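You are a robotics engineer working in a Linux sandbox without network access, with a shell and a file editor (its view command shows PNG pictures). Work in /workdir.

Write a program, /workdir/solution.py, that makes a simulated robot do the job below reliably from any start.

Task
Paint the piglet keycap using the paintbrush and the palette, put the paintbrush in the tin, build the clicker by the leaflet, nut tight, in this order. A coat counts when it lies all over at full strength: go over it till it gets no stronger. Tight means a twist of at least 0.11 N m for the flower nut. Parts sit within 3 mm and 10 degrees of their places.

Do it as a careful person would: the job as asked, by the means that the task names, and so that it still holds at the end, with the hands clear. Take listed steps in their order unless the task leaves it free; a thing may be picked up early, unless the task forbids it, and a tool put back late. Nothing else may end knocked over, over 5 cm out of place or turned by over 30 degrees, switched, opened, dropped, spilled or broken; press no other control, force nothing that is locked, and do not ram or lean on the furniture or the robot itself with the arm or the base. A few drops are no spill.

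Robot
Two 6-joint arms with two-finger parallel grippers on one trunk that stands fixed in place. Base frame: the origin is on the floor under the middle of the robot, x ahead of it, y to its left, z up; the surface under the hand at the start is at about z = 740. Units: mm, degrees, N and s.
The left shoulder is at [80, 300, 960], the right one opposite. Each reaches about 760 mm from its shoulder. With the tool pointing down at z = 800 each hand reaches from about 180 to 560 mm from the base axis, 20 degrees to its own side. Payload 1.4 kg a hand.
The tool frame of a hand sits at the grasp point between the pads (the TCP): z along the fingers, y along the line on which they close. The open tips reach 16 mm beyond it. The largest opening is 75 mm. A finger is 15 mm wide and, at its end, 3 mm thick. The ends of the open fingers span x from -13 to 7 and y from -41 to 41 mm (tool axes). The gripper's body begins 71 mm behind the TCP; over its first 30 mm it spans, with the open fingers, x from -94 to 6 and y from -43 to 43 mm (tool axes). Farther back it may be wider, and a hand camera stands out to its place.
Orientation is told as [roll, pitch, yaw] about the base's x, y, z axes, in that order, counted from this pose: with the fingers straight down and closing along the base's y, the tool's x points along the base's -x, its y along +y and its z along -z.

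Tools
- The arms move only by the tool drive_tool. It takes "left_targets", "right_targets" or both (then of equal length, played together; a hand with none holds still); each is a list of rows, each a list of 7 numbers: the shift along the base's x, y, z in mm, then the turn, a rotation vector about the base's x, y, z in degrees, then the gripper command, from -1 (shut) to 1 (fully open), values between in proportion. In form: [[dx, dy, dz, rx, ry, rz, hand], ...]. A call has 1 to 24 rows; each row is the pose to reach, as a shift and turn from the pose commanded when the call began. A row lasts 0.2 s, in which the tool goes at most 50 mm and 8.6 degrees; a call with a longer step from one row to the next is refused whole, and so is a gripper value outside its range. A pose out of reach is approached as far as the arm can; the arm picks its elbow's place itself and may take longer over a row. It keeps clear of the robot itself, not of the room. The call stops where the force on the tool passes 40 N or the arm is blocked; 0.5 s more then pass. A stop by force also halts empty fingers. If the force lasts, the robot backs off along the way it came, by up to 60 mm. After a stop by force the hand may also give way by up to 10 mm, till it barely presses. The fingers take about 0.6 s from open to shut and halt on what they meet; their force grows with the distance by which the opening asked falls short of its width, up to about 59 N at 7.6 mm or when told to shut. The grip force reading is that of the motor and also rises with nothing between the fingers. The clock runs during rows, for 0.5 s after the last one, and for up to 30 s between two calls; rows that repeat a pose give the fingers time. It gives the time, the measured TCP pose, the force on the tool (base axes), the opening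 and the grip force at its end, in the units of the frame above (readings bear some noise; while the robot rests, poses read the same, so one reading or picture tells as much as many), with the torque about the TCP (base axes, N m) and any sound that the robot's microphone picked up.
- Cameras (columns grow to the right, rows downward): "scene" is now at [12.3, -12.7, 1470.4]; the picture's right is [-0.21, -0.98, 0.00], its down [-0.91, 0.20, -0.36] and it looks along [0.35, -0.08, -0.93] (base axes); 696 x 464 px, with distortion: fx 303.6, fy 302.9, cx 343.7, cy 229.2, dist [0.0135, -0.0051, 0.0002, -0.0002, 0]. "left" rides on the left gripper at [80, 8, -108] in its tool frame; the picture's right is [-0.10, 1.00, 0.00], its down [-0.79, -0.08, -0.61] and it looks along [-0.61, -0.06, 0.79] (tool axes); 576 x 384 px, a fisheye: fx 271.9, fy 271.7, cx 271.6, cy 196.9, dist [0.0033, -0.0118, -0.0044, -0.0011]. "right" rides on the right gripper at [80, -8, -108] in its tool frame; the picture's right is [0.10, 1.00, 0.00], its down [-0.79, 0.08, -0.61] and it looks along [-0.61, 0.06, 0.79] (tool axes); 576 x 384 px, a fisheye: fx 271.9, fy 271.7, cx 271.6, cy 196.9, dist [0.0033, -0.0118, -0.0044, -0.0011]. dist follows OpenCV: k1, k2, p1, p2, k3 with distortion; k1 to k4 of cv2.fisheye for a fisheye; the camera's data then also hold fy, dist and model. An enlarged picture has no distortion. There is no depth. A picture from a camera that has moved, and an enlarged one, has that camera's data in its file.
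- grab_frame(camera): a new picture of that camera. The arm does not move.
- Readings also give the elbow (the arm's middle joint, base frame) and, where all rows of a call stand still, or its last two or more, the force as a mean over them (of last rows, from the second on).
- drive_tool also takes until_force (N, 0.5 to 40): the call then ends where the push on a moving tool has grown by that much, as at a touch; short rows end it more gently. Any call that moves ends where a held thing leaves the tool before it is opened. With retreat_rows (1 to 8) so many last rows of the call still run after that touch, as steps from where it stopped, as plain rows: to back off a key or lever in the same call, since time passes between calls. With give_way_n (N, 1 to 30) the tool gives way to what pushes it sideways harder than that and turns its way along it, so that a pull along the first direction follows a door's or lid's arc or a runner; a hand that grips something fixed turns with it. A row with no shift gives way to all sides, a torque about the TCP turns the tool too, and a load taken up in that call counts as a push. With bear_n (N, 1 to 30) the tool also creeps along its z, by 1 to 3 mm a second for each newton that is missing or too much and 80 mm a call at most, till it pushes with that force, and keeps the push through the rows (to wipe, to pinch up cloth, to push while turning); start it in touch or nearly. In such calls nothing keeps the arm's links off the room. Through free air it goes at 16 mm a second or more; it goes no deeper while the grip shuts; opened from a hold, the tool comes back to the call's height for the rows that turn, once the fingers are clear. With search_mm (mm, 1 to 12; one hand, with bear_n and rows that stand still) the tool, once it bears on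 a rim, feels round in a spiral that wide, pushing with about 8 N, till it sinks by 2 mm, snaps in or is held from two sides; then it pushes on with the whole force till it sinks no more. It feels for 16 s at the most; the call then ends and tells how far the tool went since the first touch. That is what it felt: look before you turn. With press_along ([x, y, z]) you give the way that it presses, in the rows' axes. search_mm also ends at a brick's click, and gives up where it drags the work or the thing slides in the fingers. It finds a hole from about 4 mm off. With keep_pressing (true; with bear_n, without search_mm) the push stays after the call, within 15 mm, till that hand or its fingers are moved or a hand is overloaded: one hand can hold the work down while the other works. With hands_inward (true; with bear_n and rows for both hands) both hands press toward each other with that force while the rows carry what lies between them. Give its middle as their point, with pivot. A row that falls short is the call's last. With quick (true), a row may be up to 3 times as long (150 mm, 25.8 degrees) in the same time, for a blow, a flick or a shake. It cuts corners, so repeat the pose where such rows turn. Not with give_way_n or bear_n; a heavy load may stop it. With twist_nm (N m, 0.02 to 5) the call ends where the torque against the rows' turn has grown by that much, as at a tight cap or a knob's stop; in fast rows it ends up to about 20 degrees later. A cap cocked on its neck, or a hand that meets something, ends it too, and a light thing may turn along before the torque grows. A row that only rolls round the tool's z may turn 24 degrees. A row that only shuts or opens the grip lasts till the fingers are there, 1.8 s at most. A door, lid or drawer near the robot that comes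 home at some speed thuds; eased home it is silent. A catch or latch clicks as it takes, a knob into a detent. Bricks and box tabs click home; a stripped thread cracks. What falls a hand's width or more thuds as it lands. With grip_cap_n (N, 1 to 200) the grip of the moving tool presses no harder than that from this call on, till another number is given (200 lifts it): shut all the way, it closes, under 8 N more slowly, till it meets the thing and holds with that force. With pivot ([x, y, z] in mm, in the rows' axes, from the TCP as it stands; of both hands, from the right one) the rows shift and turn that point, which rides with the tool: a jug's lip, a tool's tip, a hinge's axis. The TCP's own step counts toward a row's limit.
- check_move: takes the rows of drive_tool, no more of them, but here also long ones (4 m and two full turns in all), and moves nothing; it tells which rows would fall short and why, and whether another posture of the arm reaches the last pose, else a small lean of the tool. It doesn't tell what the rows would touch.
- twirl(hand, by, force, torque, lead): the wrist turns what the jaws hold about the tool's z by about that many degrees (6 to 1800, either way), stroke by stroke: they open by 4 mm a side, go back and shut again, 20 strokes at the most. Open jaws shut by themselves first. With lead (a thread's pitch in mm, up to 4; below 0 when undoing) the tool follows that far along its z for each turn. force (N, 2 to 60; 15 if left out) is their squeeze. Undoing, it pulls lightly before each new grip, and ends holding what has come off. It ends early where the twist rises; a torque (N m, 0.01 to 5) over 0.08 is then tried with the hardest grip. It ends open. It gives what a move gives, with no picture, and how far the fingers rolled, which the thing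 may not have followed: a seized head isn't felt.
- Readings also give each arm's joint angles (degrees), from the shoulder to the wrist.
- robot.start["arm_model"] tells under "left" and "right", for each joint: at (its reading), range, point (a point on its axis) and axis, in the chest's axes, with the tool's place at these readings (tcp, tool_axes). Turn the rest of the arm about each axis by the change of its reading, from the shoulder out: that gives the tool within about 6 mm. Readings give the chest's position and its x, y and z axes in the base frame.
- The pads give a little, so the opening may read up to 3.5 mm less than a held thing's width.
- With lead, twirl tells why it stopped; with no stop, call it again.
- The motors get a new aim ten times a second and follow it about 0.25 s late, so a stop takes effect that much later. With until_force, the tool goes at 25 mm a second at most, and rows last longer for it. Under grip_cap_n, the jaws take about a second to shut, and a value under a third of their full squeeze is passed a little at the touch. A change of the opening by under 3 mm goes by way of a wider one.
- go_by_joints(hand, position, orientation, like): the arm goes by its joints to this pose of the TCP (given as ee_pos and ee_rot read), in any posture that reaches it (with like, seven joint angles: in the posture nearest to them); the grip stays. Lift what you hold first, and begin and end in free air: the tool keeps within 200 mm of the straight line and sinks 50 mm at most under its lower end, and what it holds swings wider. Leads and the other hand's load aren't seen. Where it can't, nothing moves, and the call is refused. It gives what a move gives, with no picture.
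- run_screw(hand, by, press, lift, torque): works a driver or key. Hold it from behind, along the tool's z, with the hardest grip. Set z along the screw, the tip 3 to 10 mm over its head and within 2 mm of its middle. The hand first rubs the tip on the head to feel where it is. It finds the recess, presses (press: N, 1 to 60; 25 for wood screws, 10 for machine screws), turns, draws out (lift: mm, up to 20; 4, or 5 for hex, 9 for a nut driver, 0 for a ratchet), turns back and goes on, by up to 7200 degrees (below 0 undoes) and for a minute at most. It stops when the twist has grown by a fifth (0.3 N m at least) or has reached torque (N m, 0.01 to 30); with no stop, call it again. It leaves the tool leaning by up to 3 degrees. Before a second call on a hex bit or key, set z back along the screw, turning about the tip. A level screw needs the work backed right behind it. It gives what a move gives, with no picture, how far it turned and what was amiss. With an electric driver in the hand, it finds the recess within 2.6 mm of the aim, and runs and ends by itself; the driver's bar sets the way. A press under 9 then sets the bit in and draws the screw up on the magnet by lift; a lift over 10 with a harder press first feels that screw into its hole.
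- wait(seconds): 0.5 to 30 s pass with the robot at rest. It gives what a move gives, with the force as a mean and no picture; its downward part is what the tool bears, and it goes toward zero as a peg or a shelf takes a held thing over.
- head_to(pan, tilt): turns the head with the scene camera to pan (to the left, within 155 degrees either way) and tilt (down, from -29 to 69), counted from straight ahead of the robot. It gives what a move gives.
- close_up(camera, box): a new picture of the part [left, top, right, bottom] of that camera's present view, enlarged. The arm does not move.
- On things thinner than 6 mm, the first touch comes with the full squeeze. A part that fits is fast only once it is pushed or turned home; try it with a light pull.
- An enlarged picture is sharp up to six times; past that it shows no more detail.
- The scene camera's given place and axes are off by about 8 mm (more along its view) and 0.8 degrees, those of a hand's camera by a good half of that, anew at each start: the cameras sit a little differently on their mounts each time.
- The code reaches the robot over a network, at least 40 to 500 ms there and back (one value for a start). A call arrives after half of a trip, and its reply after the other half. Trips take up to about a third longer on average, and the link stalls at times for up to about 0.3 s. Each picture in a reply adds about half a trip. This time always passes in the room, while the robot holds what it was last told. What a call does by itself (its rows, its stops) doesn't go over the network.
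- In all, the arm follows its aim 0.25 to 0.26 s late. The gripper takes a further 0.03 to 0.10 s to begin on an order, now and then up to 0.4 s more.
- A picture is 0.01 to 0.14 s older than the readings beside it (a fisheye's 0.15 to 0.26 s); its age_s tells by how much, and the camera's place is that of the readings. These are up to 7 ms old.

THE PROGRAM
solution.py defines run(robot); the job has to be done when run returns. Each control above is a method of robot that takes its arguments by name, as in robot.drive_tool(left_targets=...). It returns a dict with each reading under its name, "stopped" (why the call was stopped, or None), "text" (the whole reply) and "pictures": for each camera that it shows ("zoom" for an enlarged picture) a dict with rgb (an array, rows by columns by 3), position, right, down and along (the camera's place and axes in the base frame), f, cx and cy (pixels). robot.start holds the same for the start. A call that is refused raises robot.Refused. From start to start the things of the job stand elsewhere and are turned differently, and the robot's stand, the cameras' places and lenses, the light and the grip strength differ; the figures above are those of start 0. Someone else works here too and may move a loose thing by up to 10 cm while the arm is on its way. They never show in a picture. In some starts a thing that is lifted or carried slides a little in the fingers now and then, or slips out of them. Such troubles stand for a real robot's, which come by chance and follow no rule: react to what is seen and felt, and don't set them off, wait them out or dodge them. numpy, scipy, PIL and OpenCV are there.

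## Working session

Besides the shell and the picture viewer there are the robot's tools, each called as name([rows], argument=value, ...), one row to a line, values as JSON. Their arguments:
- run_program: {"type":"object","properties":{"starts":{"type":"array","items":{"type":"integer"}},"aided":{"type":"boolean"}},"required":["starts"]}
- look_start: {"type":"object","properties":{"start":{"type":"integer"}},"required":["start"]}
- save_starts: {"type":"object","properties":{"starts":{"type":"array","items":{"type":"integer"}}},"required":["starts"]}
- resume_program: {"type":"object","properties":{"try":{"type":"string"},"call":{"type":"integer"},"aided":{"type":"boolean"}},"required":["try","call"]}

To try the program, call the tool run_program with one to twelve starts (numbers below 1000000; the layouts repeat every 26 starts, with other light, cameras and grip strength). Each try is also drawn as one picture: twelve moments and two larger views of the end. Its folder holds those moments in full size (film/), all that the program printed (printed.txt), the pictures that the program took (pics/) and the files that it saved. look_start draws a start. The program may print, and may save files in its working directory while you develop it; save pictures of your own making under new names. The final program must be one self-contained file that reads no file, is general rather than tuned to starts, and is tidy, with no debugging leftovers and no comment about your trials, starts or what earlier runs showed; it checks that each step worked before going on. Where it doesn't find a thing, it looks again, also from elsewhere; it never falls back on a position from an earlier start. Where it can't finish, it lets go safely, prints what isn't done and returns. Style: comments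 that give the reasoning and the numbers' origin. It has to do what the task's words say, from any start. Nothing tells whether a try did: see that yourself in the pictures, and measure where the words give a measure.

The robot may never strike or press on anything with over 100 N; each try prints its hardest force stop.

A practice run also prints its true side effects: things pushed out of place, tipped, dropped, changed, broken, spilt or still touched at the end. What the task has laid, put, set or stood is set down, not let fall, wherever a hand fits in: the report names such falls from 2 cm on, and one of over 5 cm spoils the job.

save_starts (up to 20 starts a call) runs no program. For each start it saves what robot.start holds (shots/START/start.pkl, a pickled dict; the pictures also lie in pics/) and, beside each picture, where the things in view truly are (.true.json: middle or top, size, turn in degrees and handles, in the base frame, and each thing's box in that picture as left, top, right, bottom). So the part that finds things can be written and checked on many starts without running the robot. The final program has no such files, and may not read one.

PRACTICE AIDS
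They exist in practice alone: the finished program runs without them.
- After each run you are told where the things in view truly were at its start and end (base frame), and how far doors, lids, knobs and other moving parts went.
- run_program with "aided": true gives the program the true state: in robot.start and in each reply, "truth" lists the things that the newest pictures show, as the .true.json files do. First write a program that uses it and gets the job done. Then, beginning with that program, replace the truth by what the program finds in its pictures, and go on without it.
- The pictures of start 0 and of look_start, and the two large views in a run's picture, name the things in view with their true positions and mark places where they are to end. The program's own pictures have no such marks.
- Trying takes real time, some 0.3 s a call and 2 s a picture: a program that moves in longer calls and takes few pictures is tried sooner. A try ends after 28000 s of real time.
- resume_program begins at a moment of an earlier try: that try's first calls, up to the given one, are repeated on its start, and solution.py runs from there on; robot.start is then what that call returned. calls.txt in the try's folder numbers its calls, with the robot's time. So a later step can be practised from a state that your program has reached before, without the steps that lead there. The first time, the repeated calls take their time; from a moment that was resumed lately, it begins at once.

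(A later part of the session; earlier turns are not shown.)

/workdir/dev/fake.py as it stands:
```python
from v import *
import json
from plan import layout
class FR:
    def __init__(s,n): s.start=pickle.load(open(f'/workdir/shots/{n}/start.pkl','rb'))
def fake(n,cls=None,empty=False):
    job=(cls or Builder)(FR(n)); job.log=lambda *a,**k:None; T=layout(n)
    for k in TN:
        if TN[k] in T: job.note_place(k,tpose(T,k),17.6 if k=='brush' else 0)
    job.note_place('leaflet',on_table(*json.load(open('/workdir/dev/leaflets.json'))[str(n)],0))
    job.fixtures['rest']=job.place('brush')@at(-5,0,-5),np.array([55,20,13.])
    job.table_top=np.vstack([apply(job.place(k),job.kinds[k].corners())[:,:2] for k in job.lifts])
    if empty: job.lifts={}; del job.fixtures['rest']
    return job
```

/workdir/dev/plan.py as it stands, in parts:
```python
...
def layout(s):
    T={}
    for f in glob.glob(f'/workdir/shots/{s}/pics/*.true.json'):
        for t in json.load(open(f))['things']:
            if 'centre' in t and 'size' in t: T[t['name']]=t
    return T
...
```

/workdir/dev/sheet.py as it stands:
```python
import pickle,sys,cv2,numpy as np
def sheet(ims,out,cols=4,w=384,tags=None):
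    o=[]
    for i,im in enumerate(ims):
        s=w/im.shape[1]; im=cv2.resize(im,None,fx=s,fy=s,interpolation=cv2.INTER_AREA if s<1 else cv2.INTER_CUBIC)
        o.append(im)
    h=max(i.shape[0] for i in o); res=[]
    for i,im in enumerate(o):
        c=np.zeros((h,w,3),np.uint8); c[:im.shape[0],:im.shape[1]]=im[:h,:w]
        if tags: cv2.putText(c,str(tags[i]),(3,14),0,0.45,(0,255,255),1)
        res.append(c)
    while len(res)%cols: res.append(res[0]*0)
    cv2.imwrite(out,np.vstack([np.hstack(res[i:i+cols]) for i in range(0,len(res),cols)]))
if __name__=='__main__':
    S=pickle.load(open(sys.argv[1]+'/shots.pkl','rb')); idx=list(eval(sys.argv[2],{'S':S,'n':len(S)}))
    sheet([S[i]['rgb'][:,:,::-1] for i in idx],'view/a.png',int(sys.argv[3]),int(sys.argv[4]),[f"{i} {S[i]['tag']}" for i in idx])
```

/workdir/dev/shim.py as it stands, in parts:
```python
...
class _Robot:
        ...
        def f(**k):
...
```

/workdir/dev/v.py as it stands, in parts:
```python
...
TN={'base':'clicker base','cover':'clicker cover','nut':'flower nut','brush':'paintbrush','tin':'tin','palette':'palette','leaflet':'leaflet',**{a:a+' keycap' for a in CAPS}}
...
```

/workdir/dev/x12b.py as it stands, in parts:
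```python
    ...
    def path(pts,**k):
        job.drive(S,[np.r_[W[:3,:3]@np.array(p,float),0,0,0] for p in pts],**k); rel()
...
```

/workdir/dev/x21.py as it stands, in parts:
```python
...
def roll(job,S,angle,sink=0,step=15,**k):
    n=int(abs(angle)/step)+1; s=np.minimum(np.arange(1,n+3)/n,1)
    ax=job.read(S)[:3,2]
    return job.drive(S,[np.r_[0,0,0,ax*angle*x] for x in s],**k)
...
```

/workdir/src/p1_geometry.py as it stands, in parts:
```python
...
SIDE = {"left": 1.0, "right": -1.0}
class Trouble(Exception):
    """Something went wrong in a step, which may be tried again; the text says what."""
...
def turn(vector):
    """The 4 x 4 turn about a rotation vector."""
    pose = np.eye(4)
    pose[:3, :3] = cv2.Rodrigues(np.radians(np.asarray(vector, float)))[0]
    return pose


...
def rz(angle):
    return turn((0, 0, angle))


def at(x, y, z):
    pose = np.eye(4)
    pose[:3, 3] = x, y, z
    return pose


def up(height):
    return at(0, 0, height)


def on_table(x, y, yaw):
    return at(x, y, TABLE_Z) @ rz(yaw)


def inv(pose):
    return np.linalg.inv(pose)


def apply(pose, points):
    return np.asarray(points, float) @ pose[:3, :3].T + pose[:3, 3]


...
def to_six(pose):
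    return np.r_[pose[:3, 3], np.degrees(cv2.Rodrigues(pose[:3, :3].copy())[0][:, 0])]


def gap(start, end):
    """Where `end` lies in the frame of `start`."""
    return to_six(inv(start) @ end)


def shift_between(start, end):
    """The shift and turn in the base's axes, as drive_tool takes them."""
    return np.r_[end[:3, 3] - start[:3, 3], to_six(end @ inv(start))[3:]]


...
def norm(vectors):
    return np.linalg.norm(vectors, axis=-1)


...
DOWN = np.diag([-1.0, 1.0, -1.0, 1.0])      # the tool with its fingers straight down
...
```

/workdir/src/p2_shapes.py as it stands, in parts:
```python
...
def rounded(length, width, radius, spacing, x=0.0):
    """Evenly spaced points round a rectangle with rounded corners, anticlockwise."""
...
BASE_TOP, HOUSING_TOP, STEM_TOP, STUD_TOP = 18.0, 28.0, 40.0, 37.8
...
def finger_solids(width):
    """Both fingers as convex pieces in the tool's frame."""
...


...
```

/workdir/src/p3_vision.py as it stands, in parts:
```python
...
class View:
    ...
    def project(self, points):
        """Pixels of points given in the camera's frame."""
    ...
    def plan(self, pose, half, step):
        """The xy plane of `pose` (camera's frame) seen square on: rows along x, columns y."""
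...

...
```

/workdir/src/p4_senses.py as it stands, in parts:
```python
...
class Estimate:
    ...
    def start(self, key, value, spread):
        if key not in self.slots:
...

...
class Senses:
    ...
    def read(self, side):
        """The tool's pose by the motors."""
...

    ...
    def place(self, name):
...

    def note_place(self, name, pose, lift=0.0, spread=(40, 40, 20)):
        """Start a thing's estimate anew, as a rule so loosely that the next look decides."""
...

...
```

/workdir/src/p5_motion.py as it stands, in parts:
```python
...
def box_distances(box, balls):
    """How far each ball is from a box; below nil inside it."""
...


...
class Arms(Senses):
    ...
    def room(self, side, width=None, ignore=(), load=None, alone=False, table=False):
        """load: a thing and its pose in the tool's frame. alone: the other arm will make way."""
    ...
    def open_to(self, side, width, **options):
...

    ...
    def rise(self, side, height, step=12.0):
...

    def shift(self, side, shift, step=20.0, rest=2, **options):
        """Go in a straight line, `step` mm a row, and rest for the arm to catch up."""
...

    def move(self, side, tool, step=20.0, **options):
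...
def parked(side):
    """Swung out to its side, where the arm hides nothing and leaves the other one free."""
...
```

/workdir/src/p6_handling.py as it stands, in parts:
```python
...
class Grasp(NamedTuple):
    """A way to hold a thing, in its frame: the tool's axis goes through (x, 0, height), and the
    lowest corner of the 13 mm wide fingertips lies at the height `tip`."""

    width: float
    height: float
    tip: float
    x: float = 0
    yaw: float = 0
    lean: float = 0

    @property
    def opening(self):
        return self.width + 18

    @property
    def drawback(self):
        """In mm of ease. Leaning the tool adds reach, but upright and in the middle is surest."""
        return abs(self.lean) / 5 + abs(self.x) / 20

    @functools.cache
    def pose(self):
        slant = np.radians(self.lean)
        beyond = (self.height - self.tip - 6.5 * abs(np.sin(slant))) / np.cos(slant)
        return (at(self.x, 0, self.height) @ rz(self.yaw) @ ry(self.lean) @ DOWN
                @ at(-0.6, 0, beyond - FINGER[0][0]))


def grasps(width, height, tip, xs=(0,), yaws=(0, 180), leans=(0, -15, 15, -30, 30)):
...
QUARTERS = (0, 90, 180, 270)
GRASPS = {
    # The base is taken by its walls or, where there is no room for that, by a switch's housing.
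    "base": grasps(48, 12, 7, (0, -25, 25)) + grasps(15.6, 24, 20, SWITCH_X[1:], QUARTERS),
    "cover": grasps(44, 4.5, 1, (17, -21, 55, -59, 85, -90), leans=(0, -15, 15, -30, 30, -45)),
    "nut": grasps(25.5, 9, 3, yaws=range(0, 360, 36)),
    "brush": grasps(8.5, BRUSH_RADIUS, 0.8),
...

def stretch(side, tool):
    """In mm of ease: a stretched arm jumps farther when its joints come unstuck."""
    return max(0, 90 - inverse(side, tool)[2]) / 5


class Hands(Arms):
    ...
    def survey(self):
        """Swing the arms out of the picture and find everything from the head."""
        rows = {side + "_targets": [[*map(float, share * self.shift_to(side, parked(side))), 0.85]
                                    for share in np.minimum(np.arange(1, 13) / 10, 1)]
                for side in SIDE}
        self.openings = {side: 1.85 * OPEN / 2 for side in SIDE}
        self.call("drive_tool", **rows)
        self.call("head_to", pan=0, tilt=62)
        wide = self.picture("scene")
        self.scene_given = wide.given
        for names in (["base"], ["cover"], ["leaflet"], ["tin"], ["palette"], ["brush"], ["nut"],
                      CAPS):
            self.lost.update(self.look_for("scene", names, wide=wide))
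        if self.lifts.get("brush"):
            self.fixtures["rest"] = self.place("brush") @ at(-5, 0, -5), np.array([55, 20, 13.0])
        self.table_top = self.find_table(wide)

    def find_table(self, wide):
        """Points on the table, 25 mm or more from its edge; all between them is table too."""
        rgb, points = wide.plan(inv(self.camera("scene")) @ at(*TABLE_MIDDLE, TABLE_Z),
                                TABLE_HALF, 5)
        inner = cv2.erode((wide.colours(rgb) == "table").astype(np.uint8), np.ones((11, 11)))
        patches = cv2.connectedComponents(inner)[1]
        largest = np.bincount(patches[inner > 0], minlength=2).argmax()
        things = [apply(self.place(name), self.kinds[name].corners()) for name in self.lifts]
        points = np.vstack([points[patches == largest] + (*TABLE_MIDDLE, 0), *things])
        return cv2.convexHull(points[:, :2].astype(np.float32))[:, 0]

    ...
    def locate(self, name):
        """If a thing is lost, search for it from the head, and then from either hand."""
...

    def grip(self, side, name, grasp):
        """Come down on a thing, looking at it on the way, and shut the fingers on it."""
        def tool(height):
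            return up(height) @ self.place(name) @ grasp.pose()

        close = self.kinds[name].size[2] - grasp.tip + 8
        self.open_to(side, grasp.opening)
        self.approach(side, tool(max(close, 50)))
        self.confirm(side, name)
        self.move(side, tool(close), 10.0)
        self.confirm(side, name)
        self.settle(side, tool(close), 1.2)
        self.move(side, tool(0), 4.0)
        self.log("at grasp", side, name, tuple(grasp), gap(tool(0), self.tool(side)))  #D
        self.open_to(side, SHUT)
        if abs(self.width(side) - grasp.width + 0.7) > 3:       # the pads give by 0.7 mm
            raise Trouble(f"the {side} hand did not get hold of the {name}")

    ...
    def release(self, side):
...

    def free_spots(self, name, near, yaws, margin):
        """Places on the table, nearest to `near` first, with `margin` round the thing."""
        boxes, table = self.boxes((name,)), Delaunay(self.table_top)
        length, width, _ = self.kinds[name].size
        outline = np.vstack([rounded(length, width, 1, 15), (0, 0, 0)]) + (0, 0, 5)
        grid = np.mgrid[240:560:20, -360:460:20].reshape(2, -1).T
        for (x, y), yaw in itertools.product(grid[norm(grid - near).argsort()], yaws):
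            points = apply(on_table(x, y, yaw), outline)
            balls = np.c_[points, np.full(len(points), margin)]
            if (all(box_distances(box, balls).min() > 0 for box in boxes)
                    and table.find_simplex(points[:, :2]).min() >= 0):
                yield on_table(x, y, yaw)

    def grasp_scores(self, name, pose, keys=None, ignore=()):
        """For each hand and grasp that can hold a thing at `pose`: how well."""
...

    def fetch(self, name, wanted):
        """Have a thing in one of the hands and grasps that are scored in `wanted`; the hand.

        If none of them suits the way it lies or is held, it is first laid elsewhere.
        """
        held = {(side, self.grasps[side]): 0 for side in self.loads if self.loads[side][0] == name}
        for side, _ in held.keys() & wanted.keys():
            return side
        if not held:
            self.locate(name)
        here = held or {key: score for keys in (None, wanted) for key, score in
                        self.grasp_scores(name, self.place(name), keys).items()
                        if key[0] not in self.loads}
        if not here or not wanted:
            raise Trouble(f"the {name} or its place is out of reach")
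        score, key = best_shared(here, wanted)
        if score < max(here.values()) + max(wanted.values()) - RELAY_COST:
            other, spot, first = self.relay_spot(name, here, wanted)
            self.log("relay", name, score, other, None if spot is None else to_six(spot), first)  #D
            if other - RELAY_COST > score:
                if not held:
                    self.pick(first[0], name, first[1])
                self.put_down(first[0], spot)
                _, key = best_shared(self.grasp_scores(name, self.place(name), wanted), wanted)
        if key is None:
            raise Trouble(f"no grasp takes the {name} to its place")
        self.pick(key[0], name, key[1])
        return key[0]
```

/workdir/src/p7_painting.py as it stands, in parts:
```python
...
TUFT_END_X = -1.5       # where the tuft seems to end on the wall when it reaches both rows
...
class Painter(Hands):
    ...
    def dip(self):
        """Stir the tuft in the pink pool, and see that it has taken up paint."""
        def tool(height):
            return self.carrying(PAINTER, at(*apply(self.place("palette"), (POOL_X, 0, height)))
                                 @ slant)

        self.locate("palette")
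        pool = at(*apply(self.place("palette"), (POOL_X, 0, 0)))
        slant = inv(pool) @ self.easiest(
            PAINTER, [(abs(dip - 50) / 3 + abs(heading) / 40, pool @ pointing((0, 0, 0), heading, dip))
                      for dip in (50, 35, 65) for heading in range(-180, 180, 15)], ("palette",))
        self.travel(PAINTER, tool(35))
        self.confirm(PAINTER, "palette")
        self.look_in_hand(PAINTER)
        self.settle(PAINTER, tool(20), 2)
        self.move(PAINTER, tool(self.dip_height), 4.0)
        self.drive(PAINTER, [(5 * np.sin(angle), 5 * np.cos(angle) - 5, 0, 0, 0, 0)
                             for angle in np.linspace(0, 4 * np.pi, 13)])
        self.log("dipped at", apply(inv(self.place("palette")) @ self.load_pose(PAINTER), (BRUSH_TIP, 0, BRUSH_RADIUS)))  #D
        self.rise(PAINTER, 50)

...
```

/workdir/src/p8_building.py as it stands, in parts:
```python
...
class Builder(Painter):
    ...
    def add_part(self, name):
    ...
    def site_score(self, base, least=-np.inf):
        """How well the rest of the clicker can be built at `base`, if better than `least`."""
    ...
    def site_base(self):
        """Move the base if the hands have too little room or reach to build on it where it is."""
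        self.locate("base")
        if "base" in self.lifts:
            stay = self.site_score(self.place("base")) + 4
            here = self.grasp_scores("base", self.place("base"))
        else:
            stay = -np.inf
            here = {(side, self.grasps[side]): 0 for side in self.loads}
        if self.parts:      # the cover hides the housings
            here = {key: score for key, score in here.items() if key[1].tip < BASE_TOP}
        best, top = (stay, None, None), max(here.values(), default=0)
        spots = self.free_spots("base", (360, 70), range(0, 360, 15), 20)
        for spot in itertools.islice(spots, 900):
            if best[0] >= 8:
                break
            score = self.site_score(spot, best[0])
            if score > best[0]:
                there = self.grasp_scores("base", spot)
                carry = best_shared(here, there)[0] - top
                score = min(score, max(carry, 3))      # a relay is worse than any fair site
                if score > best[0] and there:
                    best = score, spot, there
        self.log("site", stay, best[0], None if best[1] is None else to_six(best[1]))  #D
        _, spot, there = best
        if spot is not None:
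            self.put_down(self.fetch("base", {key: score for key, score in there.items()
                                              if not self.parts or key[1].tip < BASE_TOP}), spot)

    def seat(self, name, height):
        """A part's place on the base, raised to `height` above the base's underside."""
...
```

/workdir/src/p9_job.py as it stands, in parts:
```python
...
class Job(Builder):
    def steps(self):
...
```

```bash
        pose = self.find_part(BUILDER, name, self.seat(name, height))
        if pose is None or norm(gap(self.seat(name, height), pose)[:3]) > 5:
            self.lost.add(name)
            raise Trouble(f"the {name} has not stayed on its seat")
        self.add_part(name)

    def fit_cover(self):
        tool = self.bring("cover", STEM_TOP + 3)
        self.move(BUILDER, tool(BASE_TOP - 2), 2.5)
        if self.part_height() > BASE_TOP + 4:
            raise Trouble("the cover has caught on the switches")
        self.leave("cover", BASE_TOP)

    def start_nut(self):
        tool = self.bring("nut", STUD_TOP + 4)
        self.move(BUILDER, tool(NUT_RESTS - 3), 1.5)
        if self.part_height() > NUT_RESTS + 2.5:
            raise Trouble("the nut has missed the stud")
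        self.leave("nut", NUT_RESTS)

    def tighten_nut(self):
        """Turn the nut down stroke by stroke while the other hand holds the base."""
        def tool(yaw, sunk=0.0):
            return at(*nut[:3, 3]) @ up(-sunk) @ rz(yaw) @ NUT_GRASP.pose()

        self.locate("base")
        if self.nut_plan(self.place("base"))[1] is None:
            self.site_base()
        _, side, first, last, grasp = self.nut_plan(self.place("base"))
        if side is None:
            raise Trouble("the hands have no room to turn the nut")
        self.log("nut plan", side, first, last, tuple(grasp))  #D
        self.park(side)
        self.grip(other_side(side), "base", grasp)
        self.open_to(side, NUT_GRASP.opening)
        nut = self.seat("nut", (NUT_RESTS + COVER_TOP) / 2)
        self.travel(side, tool(first, -30))
        self.confirm(side, "base")
        nut = self.find_part(side, "nut", self.seat("nut", (NUT_RESTS + COVER_TOP) / 2))
        yaws = np.linspace(first, last, int((first - last) / 8) + 1)
        # The thread is six turns long; nine allow for slipping.
        for stroke in range(int(9 * 360 / (first - last))):
            if nut is None:
                raise Trouble("the nut is not on its stud")
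            if stroke == 0:
                self.settle(side, tool(first, -12), 1.0)
            self.move(side, tool(first), 4.0)
            self.open_to(side, SHUT, grip_cap_n=NUT_SQUEEZE)
            # Sent 3 mm low, the hand bears on the nut just enough for the thread to take.
            self.trace(side, [tool(first)] + [tool(yaw, 3) for yaw in yaws] + [tool(last)] * 2,
                       twist_nm=TIGHT + 0.05)
            twist = self.reading[side + "_ft_torque"][2]
            self.open_to(side, NUT_GRASP.opening, grip_cap_n=200)
            height = nut[2, 3] - TABLE_Z
            self.log("stroke", stroke, twist, height)  #D
            if twist > TIGHT and height < COVER_TOP + 3:
                break
            now = np.clip(first + gap(at(0, 0, 0) @ rz(first) @ DOWN, self.tool(side))[5] * -1, last, first)
            self.trace(side, [tool(yaw) for yaw in np.r_[np.linspace(now, first, len(yaws)), first]])
            nut = self.find_part(side, "nut", nut)
        else:
            raise Trouble("the nut does not come tight")
        self.rise(side, 45)
        self.open_to(other_side(side), grasp.opening)
        self.rise(other_side(side), 60)

    def fit_cap(self, name):
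        """Press a cap on to its stem till it clicks; the switch gives way by 3 mm under it."""
        hover = STEM_TOP + 5
        for beyond in (16, 26):     # the arm gives way by about 2 mm for each newton
            tool = self.bring(name, hover)
            down = np.linspace(hover, CAP_SEAT - beyond, 16)
            self.trace(BUILDER, [tool(height) for height in np.r_[down, down[-1], down[-1]]])
            clicked, height = "snap" in self.reading["text"], self.part_height()
            self.trace(BUILDER, [tool(height) for height in np.linspace(down[-1], CAP_SEAT, 6)])
            self.log("pressed", name, clicked, height)  #D
            if clicked:
                return self.leave(name, CAP_SEAT)
            self.rise(BUILDER, 25, 5.0)
        raise Trouble(f"the {name} does not click on")
EOF
cat > src/p9_job.py <<'EOF'


# ---------------------------------------------------------------------------------------------
# The job
# ---------------------------------------------------------------------------------------------

TRIES = 6


class Job(Builder):

    def steps(self):
        yield "look over the table", self.survey
        for side in SIDE:
            yield f"calibrate the {side} arm", functools.partial(self.calibrate, side)
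        for count in ("first", "second", "third", "fourth"):
            yield f"paint the piglet's {count} wall", self.paint_wall
        yield "put the brush in the tin", self.lay_brush_in_tin
        yield "lay the piglet down", self.empty_hands
        yield "make room to build", self.site_base
        yield "put the cover on", self.fit_cover
        yield "put the nut on", self.start_nut
        yield "tighten the nut", self.tighten_nut
        for animal in CAPS:
            yield f"click the {animal} on", functools.partial(self.fit_cap, animal)
        yield "take the hands away", self.withdraw

    def empty_hands(self):
        for side in list(self.loads):
            self.put_aside(side)

    def withdraw(self):
        self.empty_hands()
        for side in SIDE:
            self.park(side)

    def recover(self):
        """Let go of whatever is not being carried, and lift both hands into free air."""
        for side in SIDE:
            if side not in self.loads and self.openings[side] == SHUT:
                self.open_to(side, self.width(side) + 18, grip_cap_n=200)
            for _ in range(3):      # a hand that was pressing rises less than it is told to
                missing = TABLE_Z + 80 - self.tool(side)[2, 3]
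                if missing > 10:
                    self.rise(side, missing, 8.0)

    def attempt(self, task, step):
        """Do a step, and after trouble take it up again from what is then seen and held."""
        for count in range(TRIES):
            try:
                if count:
                    self.recover()
                self.log("STEP", task)  #D
                step()
                return True
            except (Trouble, self.robot.Refused) as trouble:
                print(f"{task}: {trouble}")
                self.log("TROUBLE", task, trouble)  #D
        return False


def run(robot):
    job = Job(robot)
    steps = list(job.steps())
    while steps and job.attempt(*steps[0]):
        del steps[0]
        job.done(steps)  #D
    if steps:
        job.attempt("let go", job.recover)
        job.attempt("take the hands away", job.withdraw)
        print("Not done:", "; ".join(task for task, _ in steps))
    else:
        print("Done.")
EOF
python3 - <<'EOF'
import re
def sub(f,a,b,c=1):
    s=open(f).read(); assert a in s,(f,a); open(f,'w').write(s.replace(a,b,c))
sub('src/p1_geometry.py','import itertools\n','import functools\nimport itertools\nfrom typing import NamedTuple\n')
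sub('src/p2_shapes.py','BASE_TOP + COVER_HEIGHT, 32.0','BASE_TOP + COVER_HEIGHT, 34.0')
sub('src/p2_shapes.py','''    # The parts have some play, so their own edges would blur the base's place: they only hide.
''','''    # The nut may be turned any way and at any height, so it only hides.
''')
sub('src/p2_shapes.py','edges=name == "cover")','edges=name != "nut")')
sub('src/p4_senses.py','if fit.share >= 0.6 and fit.count >= 30:','if fit.share >= 0.5 and fit.count >= 30:')
sub('src/p5_motion.py','''    def open_to(self, side, width):
        if width != self.openings[side]:
            self.openings[side] = min(width, OPEN)
            self.drive(side, np.zeros((2, 6)))''','''    def open_to(self, side, width, **options):
        if width != self.openings[side]:
            self.openings[side] = min(width, OPEN)
            self.drive(side, np.zeros((2, 6)), **options)''')
sub('src/p5_motion.py','''    def travel(self, side, goal, ignore=()):''','''    def travel(self, side, goal):''')
sub('src/p5_motion.py','self.room(side, None, ignore, load, table=True))','self.room(side, load=load, table=True))')
sub('dev/shim.py','def _log(self,*a,fit=None,sight=None,view=None,image=None):','def _log(self,*a,fit=None,sight=None,view=None,image=None,truth=None):')
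sub('dev/shim.py','''    _w(*a,tag)
Senses.log=_log''','''    _w(*a,tag)
    if truth: _truth(self,*truth)
Senses.log=_log
def _done(job,steps):
    _keep(job,str(len(steps))); _truth(job)
Senses.done=_done
def _go(robot,left,until=0):
    job=_restore(Job,robot,BLOB); steps=list(job.steps())[-left:]
    while len(steps)>until and job.attempt(*steps[0]):
        del steps[0]; job.done(steps)
    return job''')
sub('dev/shim.py','''        if isinstance(x,dict): return {k:plain(v) for k,v in x.items()}
''','''        if isinstance(x,dict): return {k:plain(v) for k,v in x.items()}
        if isinstance(x,Grasp): return ('#',tuple(x))
''')
sub('dev/shim.py','''        if isinstance(x,dict): return {k:rich(v) for k,v in x.items()}
''','''        if isinstance(x,dict): return {k:rich(v) for k,v in x.items()}
        if isinstance(x,tuple) and len(x)==2 and isinstance(x[0],str) and x[0]=='#': return Grasp(*x[1])
''')
sub('dev/shim.py',"if _G.out is None: _G.out=open('log.txt','w')","if _G.out is None: _G.out=open('log.txt','w')")
EOF
python3 --version; python3 dev/build.py dev
```

```text
Python 3.13.15
2104 lines
```

```bash
cd /workdir/dev && cat > dry.py <<'EOF'
from fake import *
import copy,traceback
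class Rob(FR):
    class Refused(Exception): pass
    def __init__(s,n):
        FR.__init__(s,n); s.r={k:v for k,v in s.start.items() if k!='pictures'}; s.calls=0; s.rows=0; s.job=None; s.want=0; s.turned=0
    def drive_tool(s,**k):
        s.calls+=1; s.r=dict(s.r); s.r['text']='snap'; s.r['stopped']=None
        for side in SIDE:
            rows=k.get(side+'_targets')
            if rows is None: continue
            R=np.array(rows); s.rows+=len(R)
            if len(R)>24: raise Exception('too many rows')
            P=s.job.read(side); prev=P
            for row in R:
                Q=turn(row[3:6])@P; Q[:3,3]=P[:3,3]+row[:3]; d=shift_between(prev,Q); prev=Q
                if norm(d[:3])>50 or norm(d[3:])>8.6: raise Exception(f'long row {d}')
            M=(Q@inv(DOWN)); s.r[side+'_ee_pos']=Q[:3,3].copy()
            s.r[side+'_ee_rot']=np.degrees([np.arctan2(M[2,1],M[2,2]),-np.arcsin(M[2,0]),np.arctan2(M[1,0],M[0,0])])
            w=(R[-1,6]+1)*37.5
            if w>0: s.r[side+'_grip_width']=w
            elif s.r[side+'_grip_width']>s.want-.7 and side not in s.job.loads and not norm(R[:,:6]).any(): s.r[side+'_grip_width']=s.want-.7
            s.r[side+'_ft_torque']=[0,0,0]
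            if 'twist_nm' in k:
                s.turned+=1; s.r[side+'_ft_torque']=[0,0,.4*(s.turned>2)]
        return s.r
    def head_to(s,**k): return s.r
class Dry(Job):
    def log(s,*a,**k):
        if a[0] in SHOW: s.notes.append(' '.join(f'{x:.0f}' if isinstance(x,float) else str(np.round(x).astype(int).tolist()) if isinstance(x,np.ndarray) else str(x) for x in a))
        if a[0]=='route' and a[-1] is not None and a[-1]<0: s.notes.append(f'route {a[1]} {a[-1]:.0f}')
    def survey(s):
        s.table_top=s.find_table(s.lenses['scene'])
        for side in SIDE:
            s.openings[side]=69; s.move(side,parked(side))
    def look_at(s,*a): return True
    def look_for(s,*a,**k): return []
    def look_in_hand(s,*a): return True
    def find_fingers(s,*a): return True
    def grip(s,side,name,grasp): s.robot.want=grasp.width; s.log('grip',side[0],name,tuple(grasp)[3:],float(s.grasp_scores(name,s.place(name),[(side,grasp)]).get((side,grasp),-99))); Job.grip(s,side,name,grasp)
    def tints(s): return np.full((2,4),0. if s.bare_tint is None else .2)
    def tuft_end(s): return np.array([TUFT_END_X,0])
    def brush_is_in_tin(s): return True
    def part_height(s): return 0
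    def find_part(s,side,name,guess): return s.seat('nut',27) if s.robot.turned else guess if name!='nut' else s.seat('nut',33)
    def leave(s,name,h): s.release('left'); s.add_part(name)
SHOW=set(os.environ.get('SHOW','site,relay,TROUBLE').split(','))
def dry(n):
    r=Rob(n); job=Dry(r); r.job=job; job.notes=[]; f=fake(n)
    for k in f.lifts: job.note_place(k,f.place(k),f.lifts[k])
    if 'nut' not in f.lifts: job.note_place('nut',on_table(300,330,0))
    job.fixtures=f.fixtures; t=time.time(); ok=True
    for task,step in job.steps():
        try: step()
        except Trouble as e: job.notes.append(f'FAIL {task}: {e}'); ok=False; break
        except Exception: job.notes.append(traceback.format_exc()[-900:]); ok=False; break
    print(n,'OK' if ok else 'BAD',r.calls,r.rows,f'{time.time()-t:.0f}s',' | '.join(job.notes),flush=True)
    return job
if __name__=='__main__':
    from multiprocessing import Pool
    def one(n): dry(n)
    with Pool(2) as p: p.map(one,[int(a) for a in sys.argv[1:]] or range(26),1)
EOF
OMP_NUM_THREADS=1 SHOW=site timeout 570 python3 dry.py 2>&1 | cut -c1-700 | sort -n
```

```text
0 BAD 20 254 1s FAIL paint the piglet's first wall: the brush or its place is out of reach
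1 BAD 21 233 1s FAIL paint the piglet's first wall: the brush or its place is out of reach
2 BAD 20 232 1s FAIL paint the piglet's first wall: the brush or its place is out of reach
3 BAD 33 319 2s FAIL paint the piglet's first wall: the brush or its place is out of reach
4 BAD 20 245 1s FAIL paint the piglet's first wall: the brush or its place is out of reach
5 BAD 20 221 0s FAIL paint the piglet's first wall: the brush or its place is out of reach
6 BAD 30 280 2s FAIL paint the piglet's first wall: the brush or its place is out of reach
7 BAD 21 241 1s FAIL paint the piglet's first wall: the brush or its place is out of reach
8 BAD 20 234 1s FAIL paint the piglet's first wall: the brush or its place is out of reach
9 BAD 19 240 0s FAIL paint the piglet's first wall: the brush or its place is out of reach
10 BAD 19 261 1s FAIL paint the piglet's first wall: the brush or its place is out of reach
11 BAD 21 233 1s FAIL paint the piglet's first wall: the brush or its place is out of reach
12 BAD 22 233 1s FAIL paint the piglet's first wall: the brush or its place is out of reach
13 BAD 20 228 1s FAIL paint the piglet's first wall: the brush or its place is out of reach
14 BAD 20 236 1s FAIL paint the piglet's first wall: the brush or its place is out of reach
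15 BAD 19 230 1s FAIL paint the piglet's first wall: the brush or its place is out of reach
16 BAD 20 241 1s FAIL paint the piglet's first wall: the brush or its place is out of reach
17 BAD 21 260 1s FAIL paint the piglet's first wall: the brush or its place is out of reach
18 BAD 20 245 1s FAIL paint the piglet's first wall: the brush or its place is out of reach
19 BAD 21 217 1s FAIL paint the piglet's first wall: the brush or its place is out of reach
20 BAD 20 237 1s FAIL paint the piglet's first wall: the brush or its place is out of reach
21 BAD 19 214 1s FAIL paint the piglet's first wall: the brush or its place is out of reach
22 BAD 19 225 1s FAIL paint the piglet's first wall: the brush or its place is out of reach
23 BAD 21 230 0s FAIL paint the piglet's first wall: the brush or its place is out of reach
24 BAD 20 217 1s FAIL paint the piglet's first wall: the brush or its place is out of reach
25 BAD 20 233 1s FAIL paint the piglet's first wall: the brush or its place is out of reach
```

```bash
cd /workdir && cat > dev/ed.py <<'EOF'
def sub(f,a,b,c=1):
    import glob
    f=glob.glob(f'/workdir/src/{f}*')[0] if not f.startswith(('/','dev/','src/')) else ('/workdir/'+f if not f.startswith('/') else f)
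    s=open(f).read(); assert a in s,(f,a); assert c!=1 or s.count(a)==1,('many',f,a); open(f,'w').write(s.replace(a,b))
EOF
cd dev; python3 - <<'EOF'
from ed import sub
sub('p6','''    def grasp_scores(self, name, pose, keys=None, ignore=()):
        """For each hand and grasp that can hold a thing at `pose`: how well."""
        scores, rooms = {}, {}
''','''    def grasp_scores(self, name, pose, keys=None, ignore=()):
        """For each hand and grasp that can hold a thing at `pose`: how well."""
        scores, rooms = {}, {}
        if name == "brush" and self.lifts.get(name):
            ignore = ("rest",)      # the fingers fit between its two forks
''')
EOF
OMP_NUM_THREADS=1 SHOW=site timeout 570 python3 dry.py 2>&1 | cut -c1-700 | sort -n
```

```text
0 OK 297 2781 9s site -inf 9 [340, 100, 740, 0, 0, 60] | route left -4
1 OK 334 2994 9s site -inf 8 [300, -20, 740, 0, 0, 120]
2 OK 342 3064 8s site 6 8 [400, 20, 740, 0, 0, 90]
3 OK 319 2799 12s site -inf 5 [440, -40, 740, 0, 0, -75] | route right -1
4 OK 315 2905 11s site 4 9 [360, 80, 740, 0, 0, 105] | route left -7 | route left -3
5 OK 296 2685 6s site -inf 9 [380, 20, 740, 0, 0, 60]
6 OK 353 3119 28s site -inf 7 [340, -100, 740, 0, 0, -90]
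7 OK 307 2809 8s site 7 9 [400, 20, 740, 0, 0, 60]
8 OK 307 2822 8s site 7 8 [360, 80, 740, 0, 0, 90]
9 OK 299 2662 6s site 9 9 None
10 OK 318 2907 29s site -inf 8 [260, 0, 740, 0, 0, -75]
11 OK 289 2723 8s route right -2 | site -inf 9 [380, 20, 740, 0, 0, 30] | route right -5
12 OK 304 2784 8s site -inf 9 [400, 20, 740, 0, 0, -75]
13 BAD 257 2409 7s site -inf 9 [400, 60, 740, 0, 0, -75] | FAIL click the cow on: the cow or its place is out of reach
14 OK 293 2740 9s site -inf 9 [360, 60, 740, 0, 0, -60]
15 BAD 172 1752 4s site -inf 9 [360, 40, 740, 0, 0, 105] | FAIL put the cover on: the cover or its place is out of reach
16 OK 295 2736 7s site 13 13 None
17 OK 319 2873 8s site 4 9 [380, 60, 740, 0, 0, 30] | route right -5
18 OK 318 2865 12s site 2 9 [280, 140, 740, 0, 0, 75]
19 OK 296 2679 6s site 10 10 None
20 OK 297 2733 8s site -inf 9 [320, 80, 740, 0, 0, 75]
21 BAD 26 260 1s FAIL paint the piglet's first wall: the right hand cannot take the brush to its place
22 OK 315 2938 14s site 2 9 [380, 20, 740, 0, 0, 60]
23 OK 341 3136 27s site -inf 7 [360, -80, 740, 0, 0, -90]
24 OK 310 2857 14s site -inf 9 [400, 20, 740, 0, 0, 60]
25 OK 290 2758 10s site -inf 9 [360, 40, 740, 0, 0, 45]
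```

```bash
cd /workdir && python3 - <<'EOF'
import sys,glob,cv2,json
sys.path.insert(0,'dev')
from sheet import sheet
from fake import *
ims=[]
for n in (13,15,21,6,24,10):
    job=fake(n); v=job.lenses['scene']; im=np.ascontiguousarray(np.clip(v.rgb,0,255).astype(np.uint8)[:,:,::-1])
    H=job.find_table(v); H=np.vstack([np.linspace(a,b,8) for a,b in zip(H,np.roll(H,-1,0))])
    cv2.polylines(im,[v.project(apply(inv(v.given),np.c_[H,np.full(len(H),740)])).astype(np.int32)],True,(0,0,255))
    cv2.polylines(im,[v.project(apply(inv(v.given)@job.place('leaflet'),[(0,-210,0),(0,210,0)])).astype(np.int32)],True,(0,255,0))
    ims.append(im[:330,80:620]); T=layout(n)
    print(n,{k:(T[TN[k]]['centre'][:2],T[TN[k]]['yaw']) for k in('cover','cow','palette','leaflet','base') if TN[k] in T},T['leaflet']['size'],job.state['leaflet'])
sheet(ims,'view/a.png',2,800,['13','15','21','6','24','10'])
EOF
```

```text
Traceback (most recent call last):
  File "<stdin>", line 12, in <module>
KeyError: 'leaflet'
```

View /workdir/view/a.png

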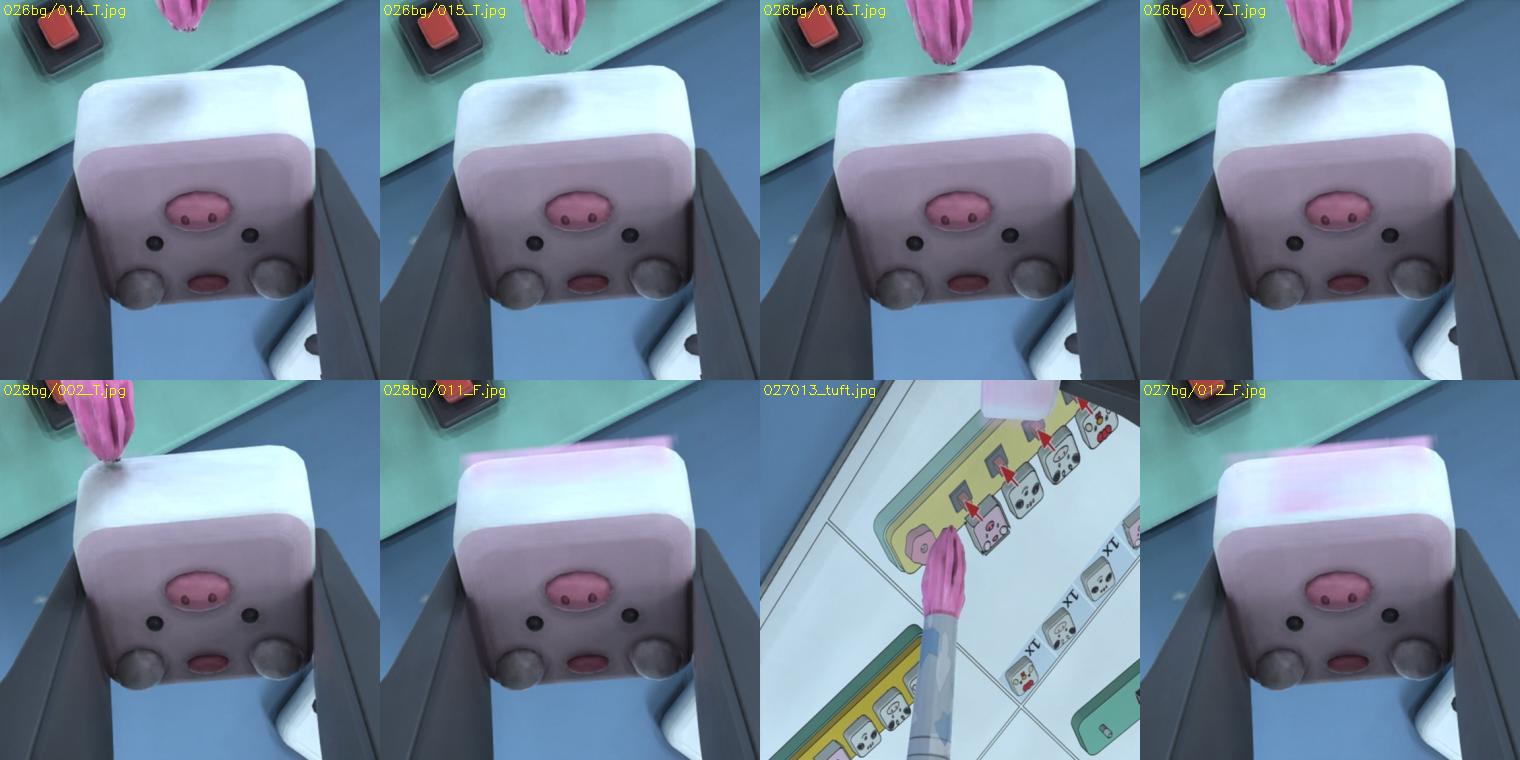

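```bash
cd /workdir && python3 - <<'EOF'
import sys,glob,cv2,json
sys.path.insert(0,'dev')
from sheet import sheet
from fake import *
ims=[]
for n in (13,15,21,6,24,10):
    job=fake(n); v=job.lenses['scene']; im=np.ascontiguousarray(np.clip(v.rgb,0,255).astype(np.uint8)[:,:,::-1])
    H=job.find_table(v); H=np.vstack([np.linspace(a,b,8) for a,b in zip(H,np.roll(H,-1,0))])
    cv2.polylines(im,[v.project(apply(inv(v.given),np.c_[H,np.full(len(H),740)])).astype(np.int32)],True,(0,0,255))
    cv2.polylines(im,[v.project(apply(inv(v.given)@job.place('leaflet'),[(0,-210,0),(0,210,0)])).astype(np.int32)],True,(0,255,0))
    ims.append(im[:330,80:620]); T=layout(n)
    print(n,{k:(T[TN[k]]['centre'][:2],T[TN[k]]['yaw']) for k in('cover','cow','palette','leaflet','base') if TN[k] in T},job.state['leaflet'])
sheet(ims,'view/a.png',2,700,['13','15','21','6','24','10'])
EOF
```

```text
13 {'cover': ([438.0, 276.0], -2.0), 'cow': ([581.0, 114.0], 165.0), 'palette': ([580.0, -438.0], -155.0), 'base': ([504.0, -63.0], -65.0)} [ 568. -134.    0.]
15 {'cover': ([617.0, 365.0], -79.0), 'cow': ([539.0, 184.0], -157.0), 'palette': ([555.0, -182.0], 71.0), 'base': ([459.0, -35.0], 18.0)} [649.  10.   0.]
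21 {'cover': ([556.0, 368.0], -89.0), 'cow': ([490.0, 250.0], 50.0), 'palette': ([666.0, -218.0], 95.0), 'base': ([425.0, -6.0], -10.0)} [631.  94.   0.]
6 {'cover': ([677.0, 180.0], 159.0), 'cow': ([488.0, -74.0], 18.0), 'palette': ([586.0, -434.0], -78.0), 'base': ([491.0, -196.0], -1.0)} [ 643. -137.    0.]
24 {'cover': ([676.0, 233.0], -160.0), 'cow': ([572.0, -26.0], 168.0), 'palette': ([555.0, -361.0], 87.0), 'base': ([418.0, -126.0], 0.0)} [652. -86.   0.]
10 {'cover': ([502.0, 200.0], 3.0), 'cow': ([434.0, -22.0], -113.0), 'palette': ([384.0, -134.0], -129.0), 'leaflet': ([581.0, -103.0], -90.0), 'base': ([211.0, -26.0], -91.0)} [ 485. -103.    0.]
```

View /workdir/view/a.png

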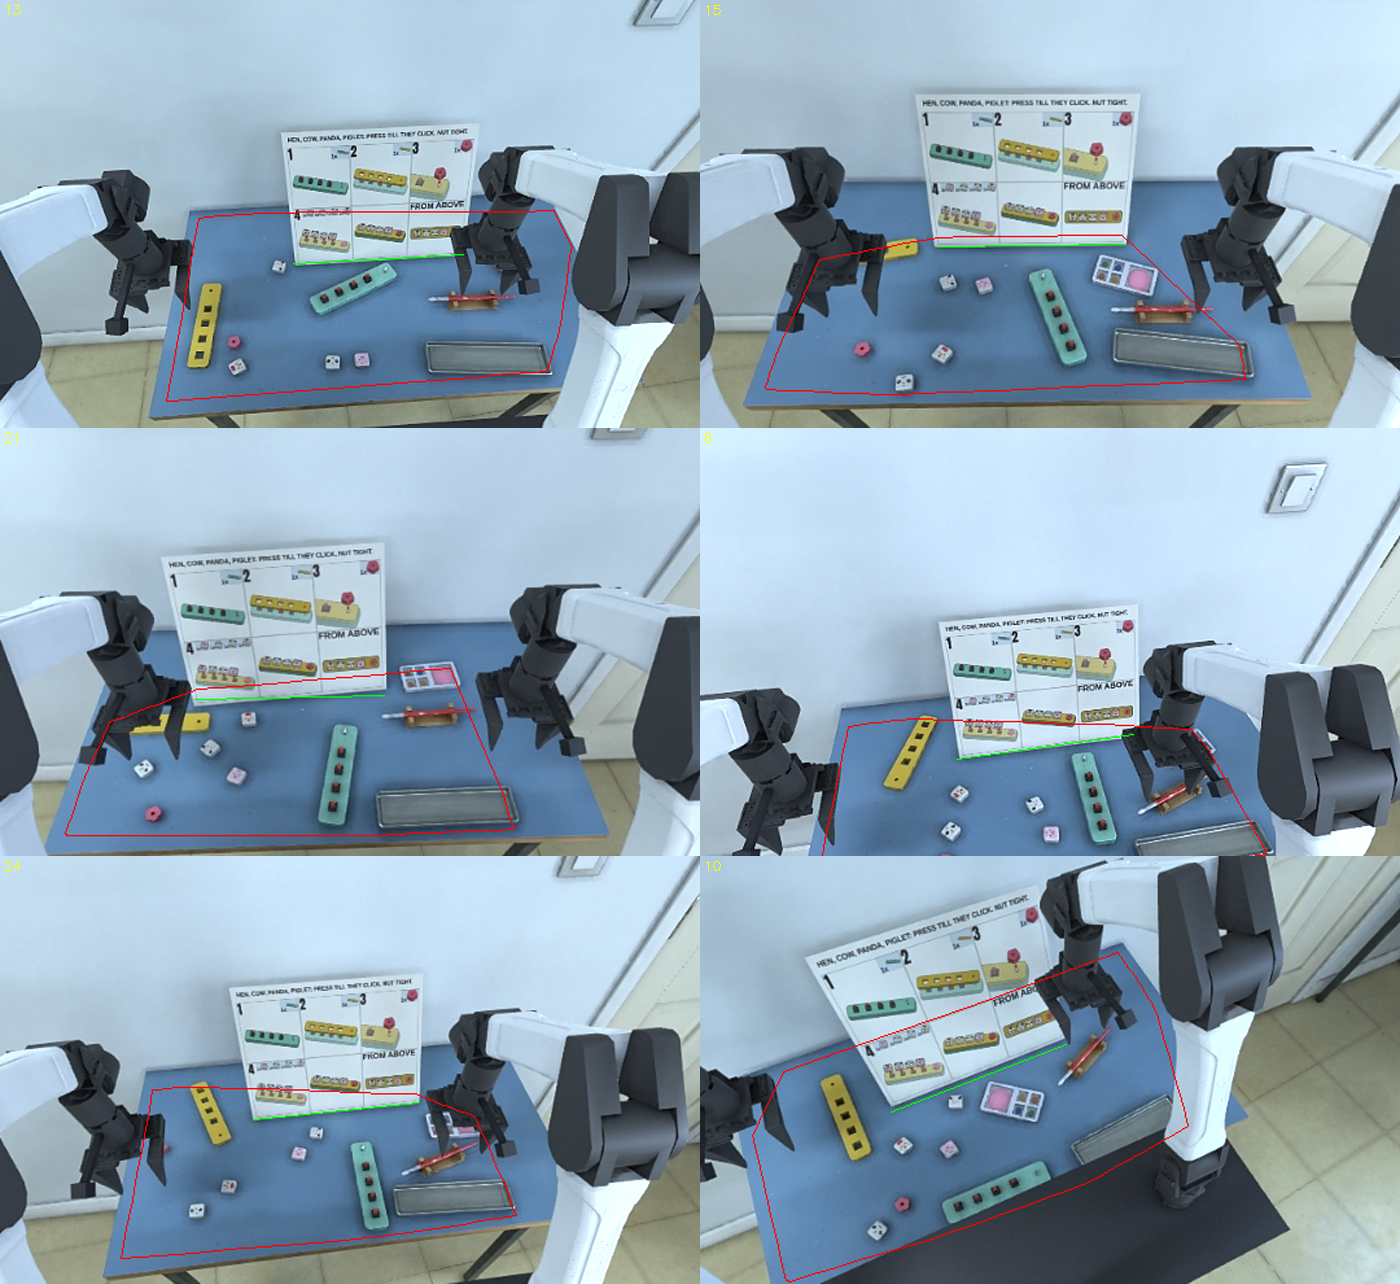

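```bash
cd /workdir/dev; python3 - <<'EOF'
from ed import sub
sub('p7','for dip in (50, 35, 65) for','for dip in (50, 35, 65, 80, 95) for')
sub('p6','''    def fetch(self, name, wanted):''','''    def rake(self, name):
        """Draw a thing that no grasp reaches 70 mm nearer, with the fingertips behind it."""
        size, plans = self.kinds[name].size, []
        for side, yaw, lean in itertools.product(SIDE.keys() - self.loads, QUARTERS, (-30, -45)):
            length, width = size[:2] if yaw % 180 == 0 else size[1::-1]
            opening = min(width - 16, 60)
            behind = length / 2 + 12 + min(size[2], BASE_TOP) * np.tan(np.radians(-lean))
            start = rz(yaw) @ Grasp(0, 2, 2, behind, 0, lean).pose()
            pull = rz(yaw) @ at(-80, 0, 0) @ rz(-yaw)
            place = self.place(name)
            ease = self.room(side, opening, (name,), alone=True).ease(
                place @ start, up(45) @ place @ start, place @ pull @ start)
            if ease > 0 and self.is_free(name, place @ pull, 5):
                plans.append((min(ease, 15) + lean / 5, side, opening, start, pull))
        if not plans:
            raise Trouble(f"the {name} is out of reach")
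        _, side, opening, start, pull = max(plans, key=lambda plan: plan[0])
        self.log("rake", side, name, max(plan[0] for plan in plans), to_six(start))  #D
        self.come_down(side, name, start, opening)
        self.move(side, self.place(name) @ pull @ start, 5.0)
        self.shift(side, shift_between(self.place(name) @ pull, self.place(name)) / 10)
        self.rise(side, 45)
        self.note_place(name, self.place(name) @ pull)
        if self.look_for(side, [name], self.state[name][:2], (140, 140)):
            self.lost.add(name)

    def ways_to_take(self, name, wanted=()):
        """The scores of the free hands' grasps for a thing as it lies."""
        self.locate(name)
        keys = [key for key in {*itertools.product(SIDE, GRASPS[name]), *wanted}
                if key[0] not in self.loads]
        return self.grasp_scores(name, self.place(name), sorted(keys))

    def fetch(self, name, wanted):''')
sub('p6','''        if not held:
            self.locate(name)
        here = held or {key: score for keys in (None, wanted) for key, score in
                        self.grasp_scores(name, self.place(name), keys).items()
                        if key[0] not in self.loads}
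''','''        here = held or self.ways_to_take(name, wanted)
        if not here and name != "brush":
            self.rake(name)
            here = self.ways_to_take(name, wanted)
''')
sub('p6','''    def grip(self, side, name, grasp):
        """Come down on a thing, looking at it on the way, and shut the fingers on it."""
        def tool(height):
            return up(height) @ self.place(name) @ grasp.pose()

        close = self.kinds[name].size[2] - grasp.tip + 8
        self.open_to(side, grasp.opening)
''','''    def come_down(self, side, name, pose, opening):
        """Lower the tool to a pose in a thing's frame, looking at the thing on the way."""
        def tool(height):
            return up(height) @ self.place(name) @ pose

        close = self.kinds[name].size[2] + 8 - apply(pose, finger_solids(opening)[0])[:, 2].min()
        self.open_to(side, opening)
''')
sub('p6','''        self.log("at grasp", side, name, tuple(grasp), gap(tool(0), self.tool(side)))  #D
''','''        self.log("at grasp", side, name, to_six(pose @ DOWN), gap(tool(0), self.tool(side)))  #D

    def grip(self, side, name, grasp):
        self.come_down(side, name, grasp.pose(), grasp.opening)
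''')
sub('p6','''    def free_spots(self, name, near, yaws, margin):
        """Places on the table, nearest to `near` first, with `margin` round the thing."""
        boxes, table = self.boxes((name,)), Delaunay(self.table_top)
        length, width, _ = self.kinds[name].size
        outline = np.vstack([rounded(length, width, 1, 15), (0, 0, 0)]) + (0, 0, 5)
        grid = np.mgrid[240:560:20, -360:460:20].reshape(2, -1).T
        for (x, y), yaw in itertools.product(grid[norm(grid - near).argsort()], yaws):
            points = apply(on_table(x, y, yaw), outline)
            balls = np.c_[points, np.full(len(points), margin)]
            if (all(box_distances(box, balls).min() > 0 for box in boxes)
                    and table.find_simplex(points[:, :2]).min() >= 0):
                yield on_table(x, y, yaw)
''','''    def is_free(self, name, pose, margin):
        """Whether a thing at `pose` would lie on the table with `margin` round it."""
        points = apply(pose, footprint(*self.kinds[name].size[:2]))
        balls = np.c_[points, np.full(len(points), margin)]
        return (self.table_top.find_simplex(points[:, :2]).min() >= 0
                and all(box_distances(box, balls).min() > 0 for box in self.boxes((name,))))

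    def free_spots(self, name, near, yaws, margin):
        """Free places for a thing, nearest to `near` first."""
        grid = np.mgrid[240:560:20, -360:460:20].reshape(2, -1).T
        spots = (on_table(x, y, yaw) for x, y in grid[norm(grid - near).argsort()] for yaw in yaws)
        return (spot for spot in spots if self.is_free(name, spot, margin))
''')
sub('p6','''def stretch(side, tool):''','''@functools.cache
def footprint(length, width):
    return np.vstack([rounded(length, width, 1, 15), (0, 0, 0)]) + (0, 0, 5)


def stretch(side, tool):''')
sub('p6','''        return cv2.convexHull(points[:, :2].astype(np.float32))[:, 0]''','''        return Delaunay(cv2.convexHull(points[:, :2].astype(np.float32))[:, 0])''')
sub('p6','''        self.table_top = self.find_table(wide)
''','''        if "leaflet" in self.lifts:     # it stands at the back of the table, against the wall
            self.fixtures["wall"] = self.place("leaflet") @ at(300, 0, 0), np.array([100, 900, 900])
        self.table_top = self.find_table(wide)
''')
sub('p6','"""Points on the table, 25 mm or more from its edge; all between them is table too."""','"""The part of the table that is 25 mm or more from its edge, as triangles."""')
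sub('p8','''        self.locate("base")
        if "base" in self.lifts:
            stay = self.site_score(self.place("base")) + 4
            here = self.grasp_scores("base", self.place("base"))
        else:
            stay = -np.inf
            here = {(side, self.grasps[side]): 0 for side in self.loads}
''','''        if "base" in self.lifts:
            here, stay = self.ways_to_take("base"), self.site_score(self.place("base")) + 4
        else:
            here, stay = {(side, self.grasps[side]): 0 for side in self.loads}, -np.inf
''')
sub('dev/dry.py',"job.fixtures=f.fixtures;","job.fixtures=f.fixtures; job.fixtures['wall']=job.place('leaflet')@at(300,0,0),np.array([100,900,900]);")
EOF
OMP_NUM_THREADS=1 SHOW=rake,relay timeout 570 python3 dry.py 13 15 21 6 24 2>&1 | sed 's/Grasp(width=[^)]*x=/(/g; s/relay piglet -inf[^|]*|//g' | cut -c1-700 | sort -n
```

```text
6 OK 353 3118 31s relay piglet -7 12 [400, -60, 740, 0, 0, 0] ('right', (0, yaw=90, lean=0)) | relay brush -0 13 [340, -120, 740, 0, 0, -90] ('right', (0, yaw=180, lean=0)) |    relay cover -inf -4 [540, 220, 740, 0, 0, -120] ('left', (55, yaw=180, lean=-45)) | relay cow -inf 19 [420, -20, 740, 0, 0, 0] ('right', (0, yaw=0, lean=-15)) | relay piglet 7 22 [340, 60, 740, 0, 0, -120] ('left', (0, yaw=180, lean=0))
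13 BAD 252 2361 7s    FAIL click the cow on: the cow is out of reach
15 OK 299 2826 7s    rake left cover 9 [0, 29, 19, -110, 110, 30]
21 OK 289 2693 6s   relay piglet -inf 0 [420, 200, 740, 0, 0, -90] ('left', (0, yaw=0, lean=-15))
24 OK 310 2857 15s    relay cow -inf 8 [360, 120, 740, 0, 0, -120] ('right', (0, yaw=180, lean=-30))
```

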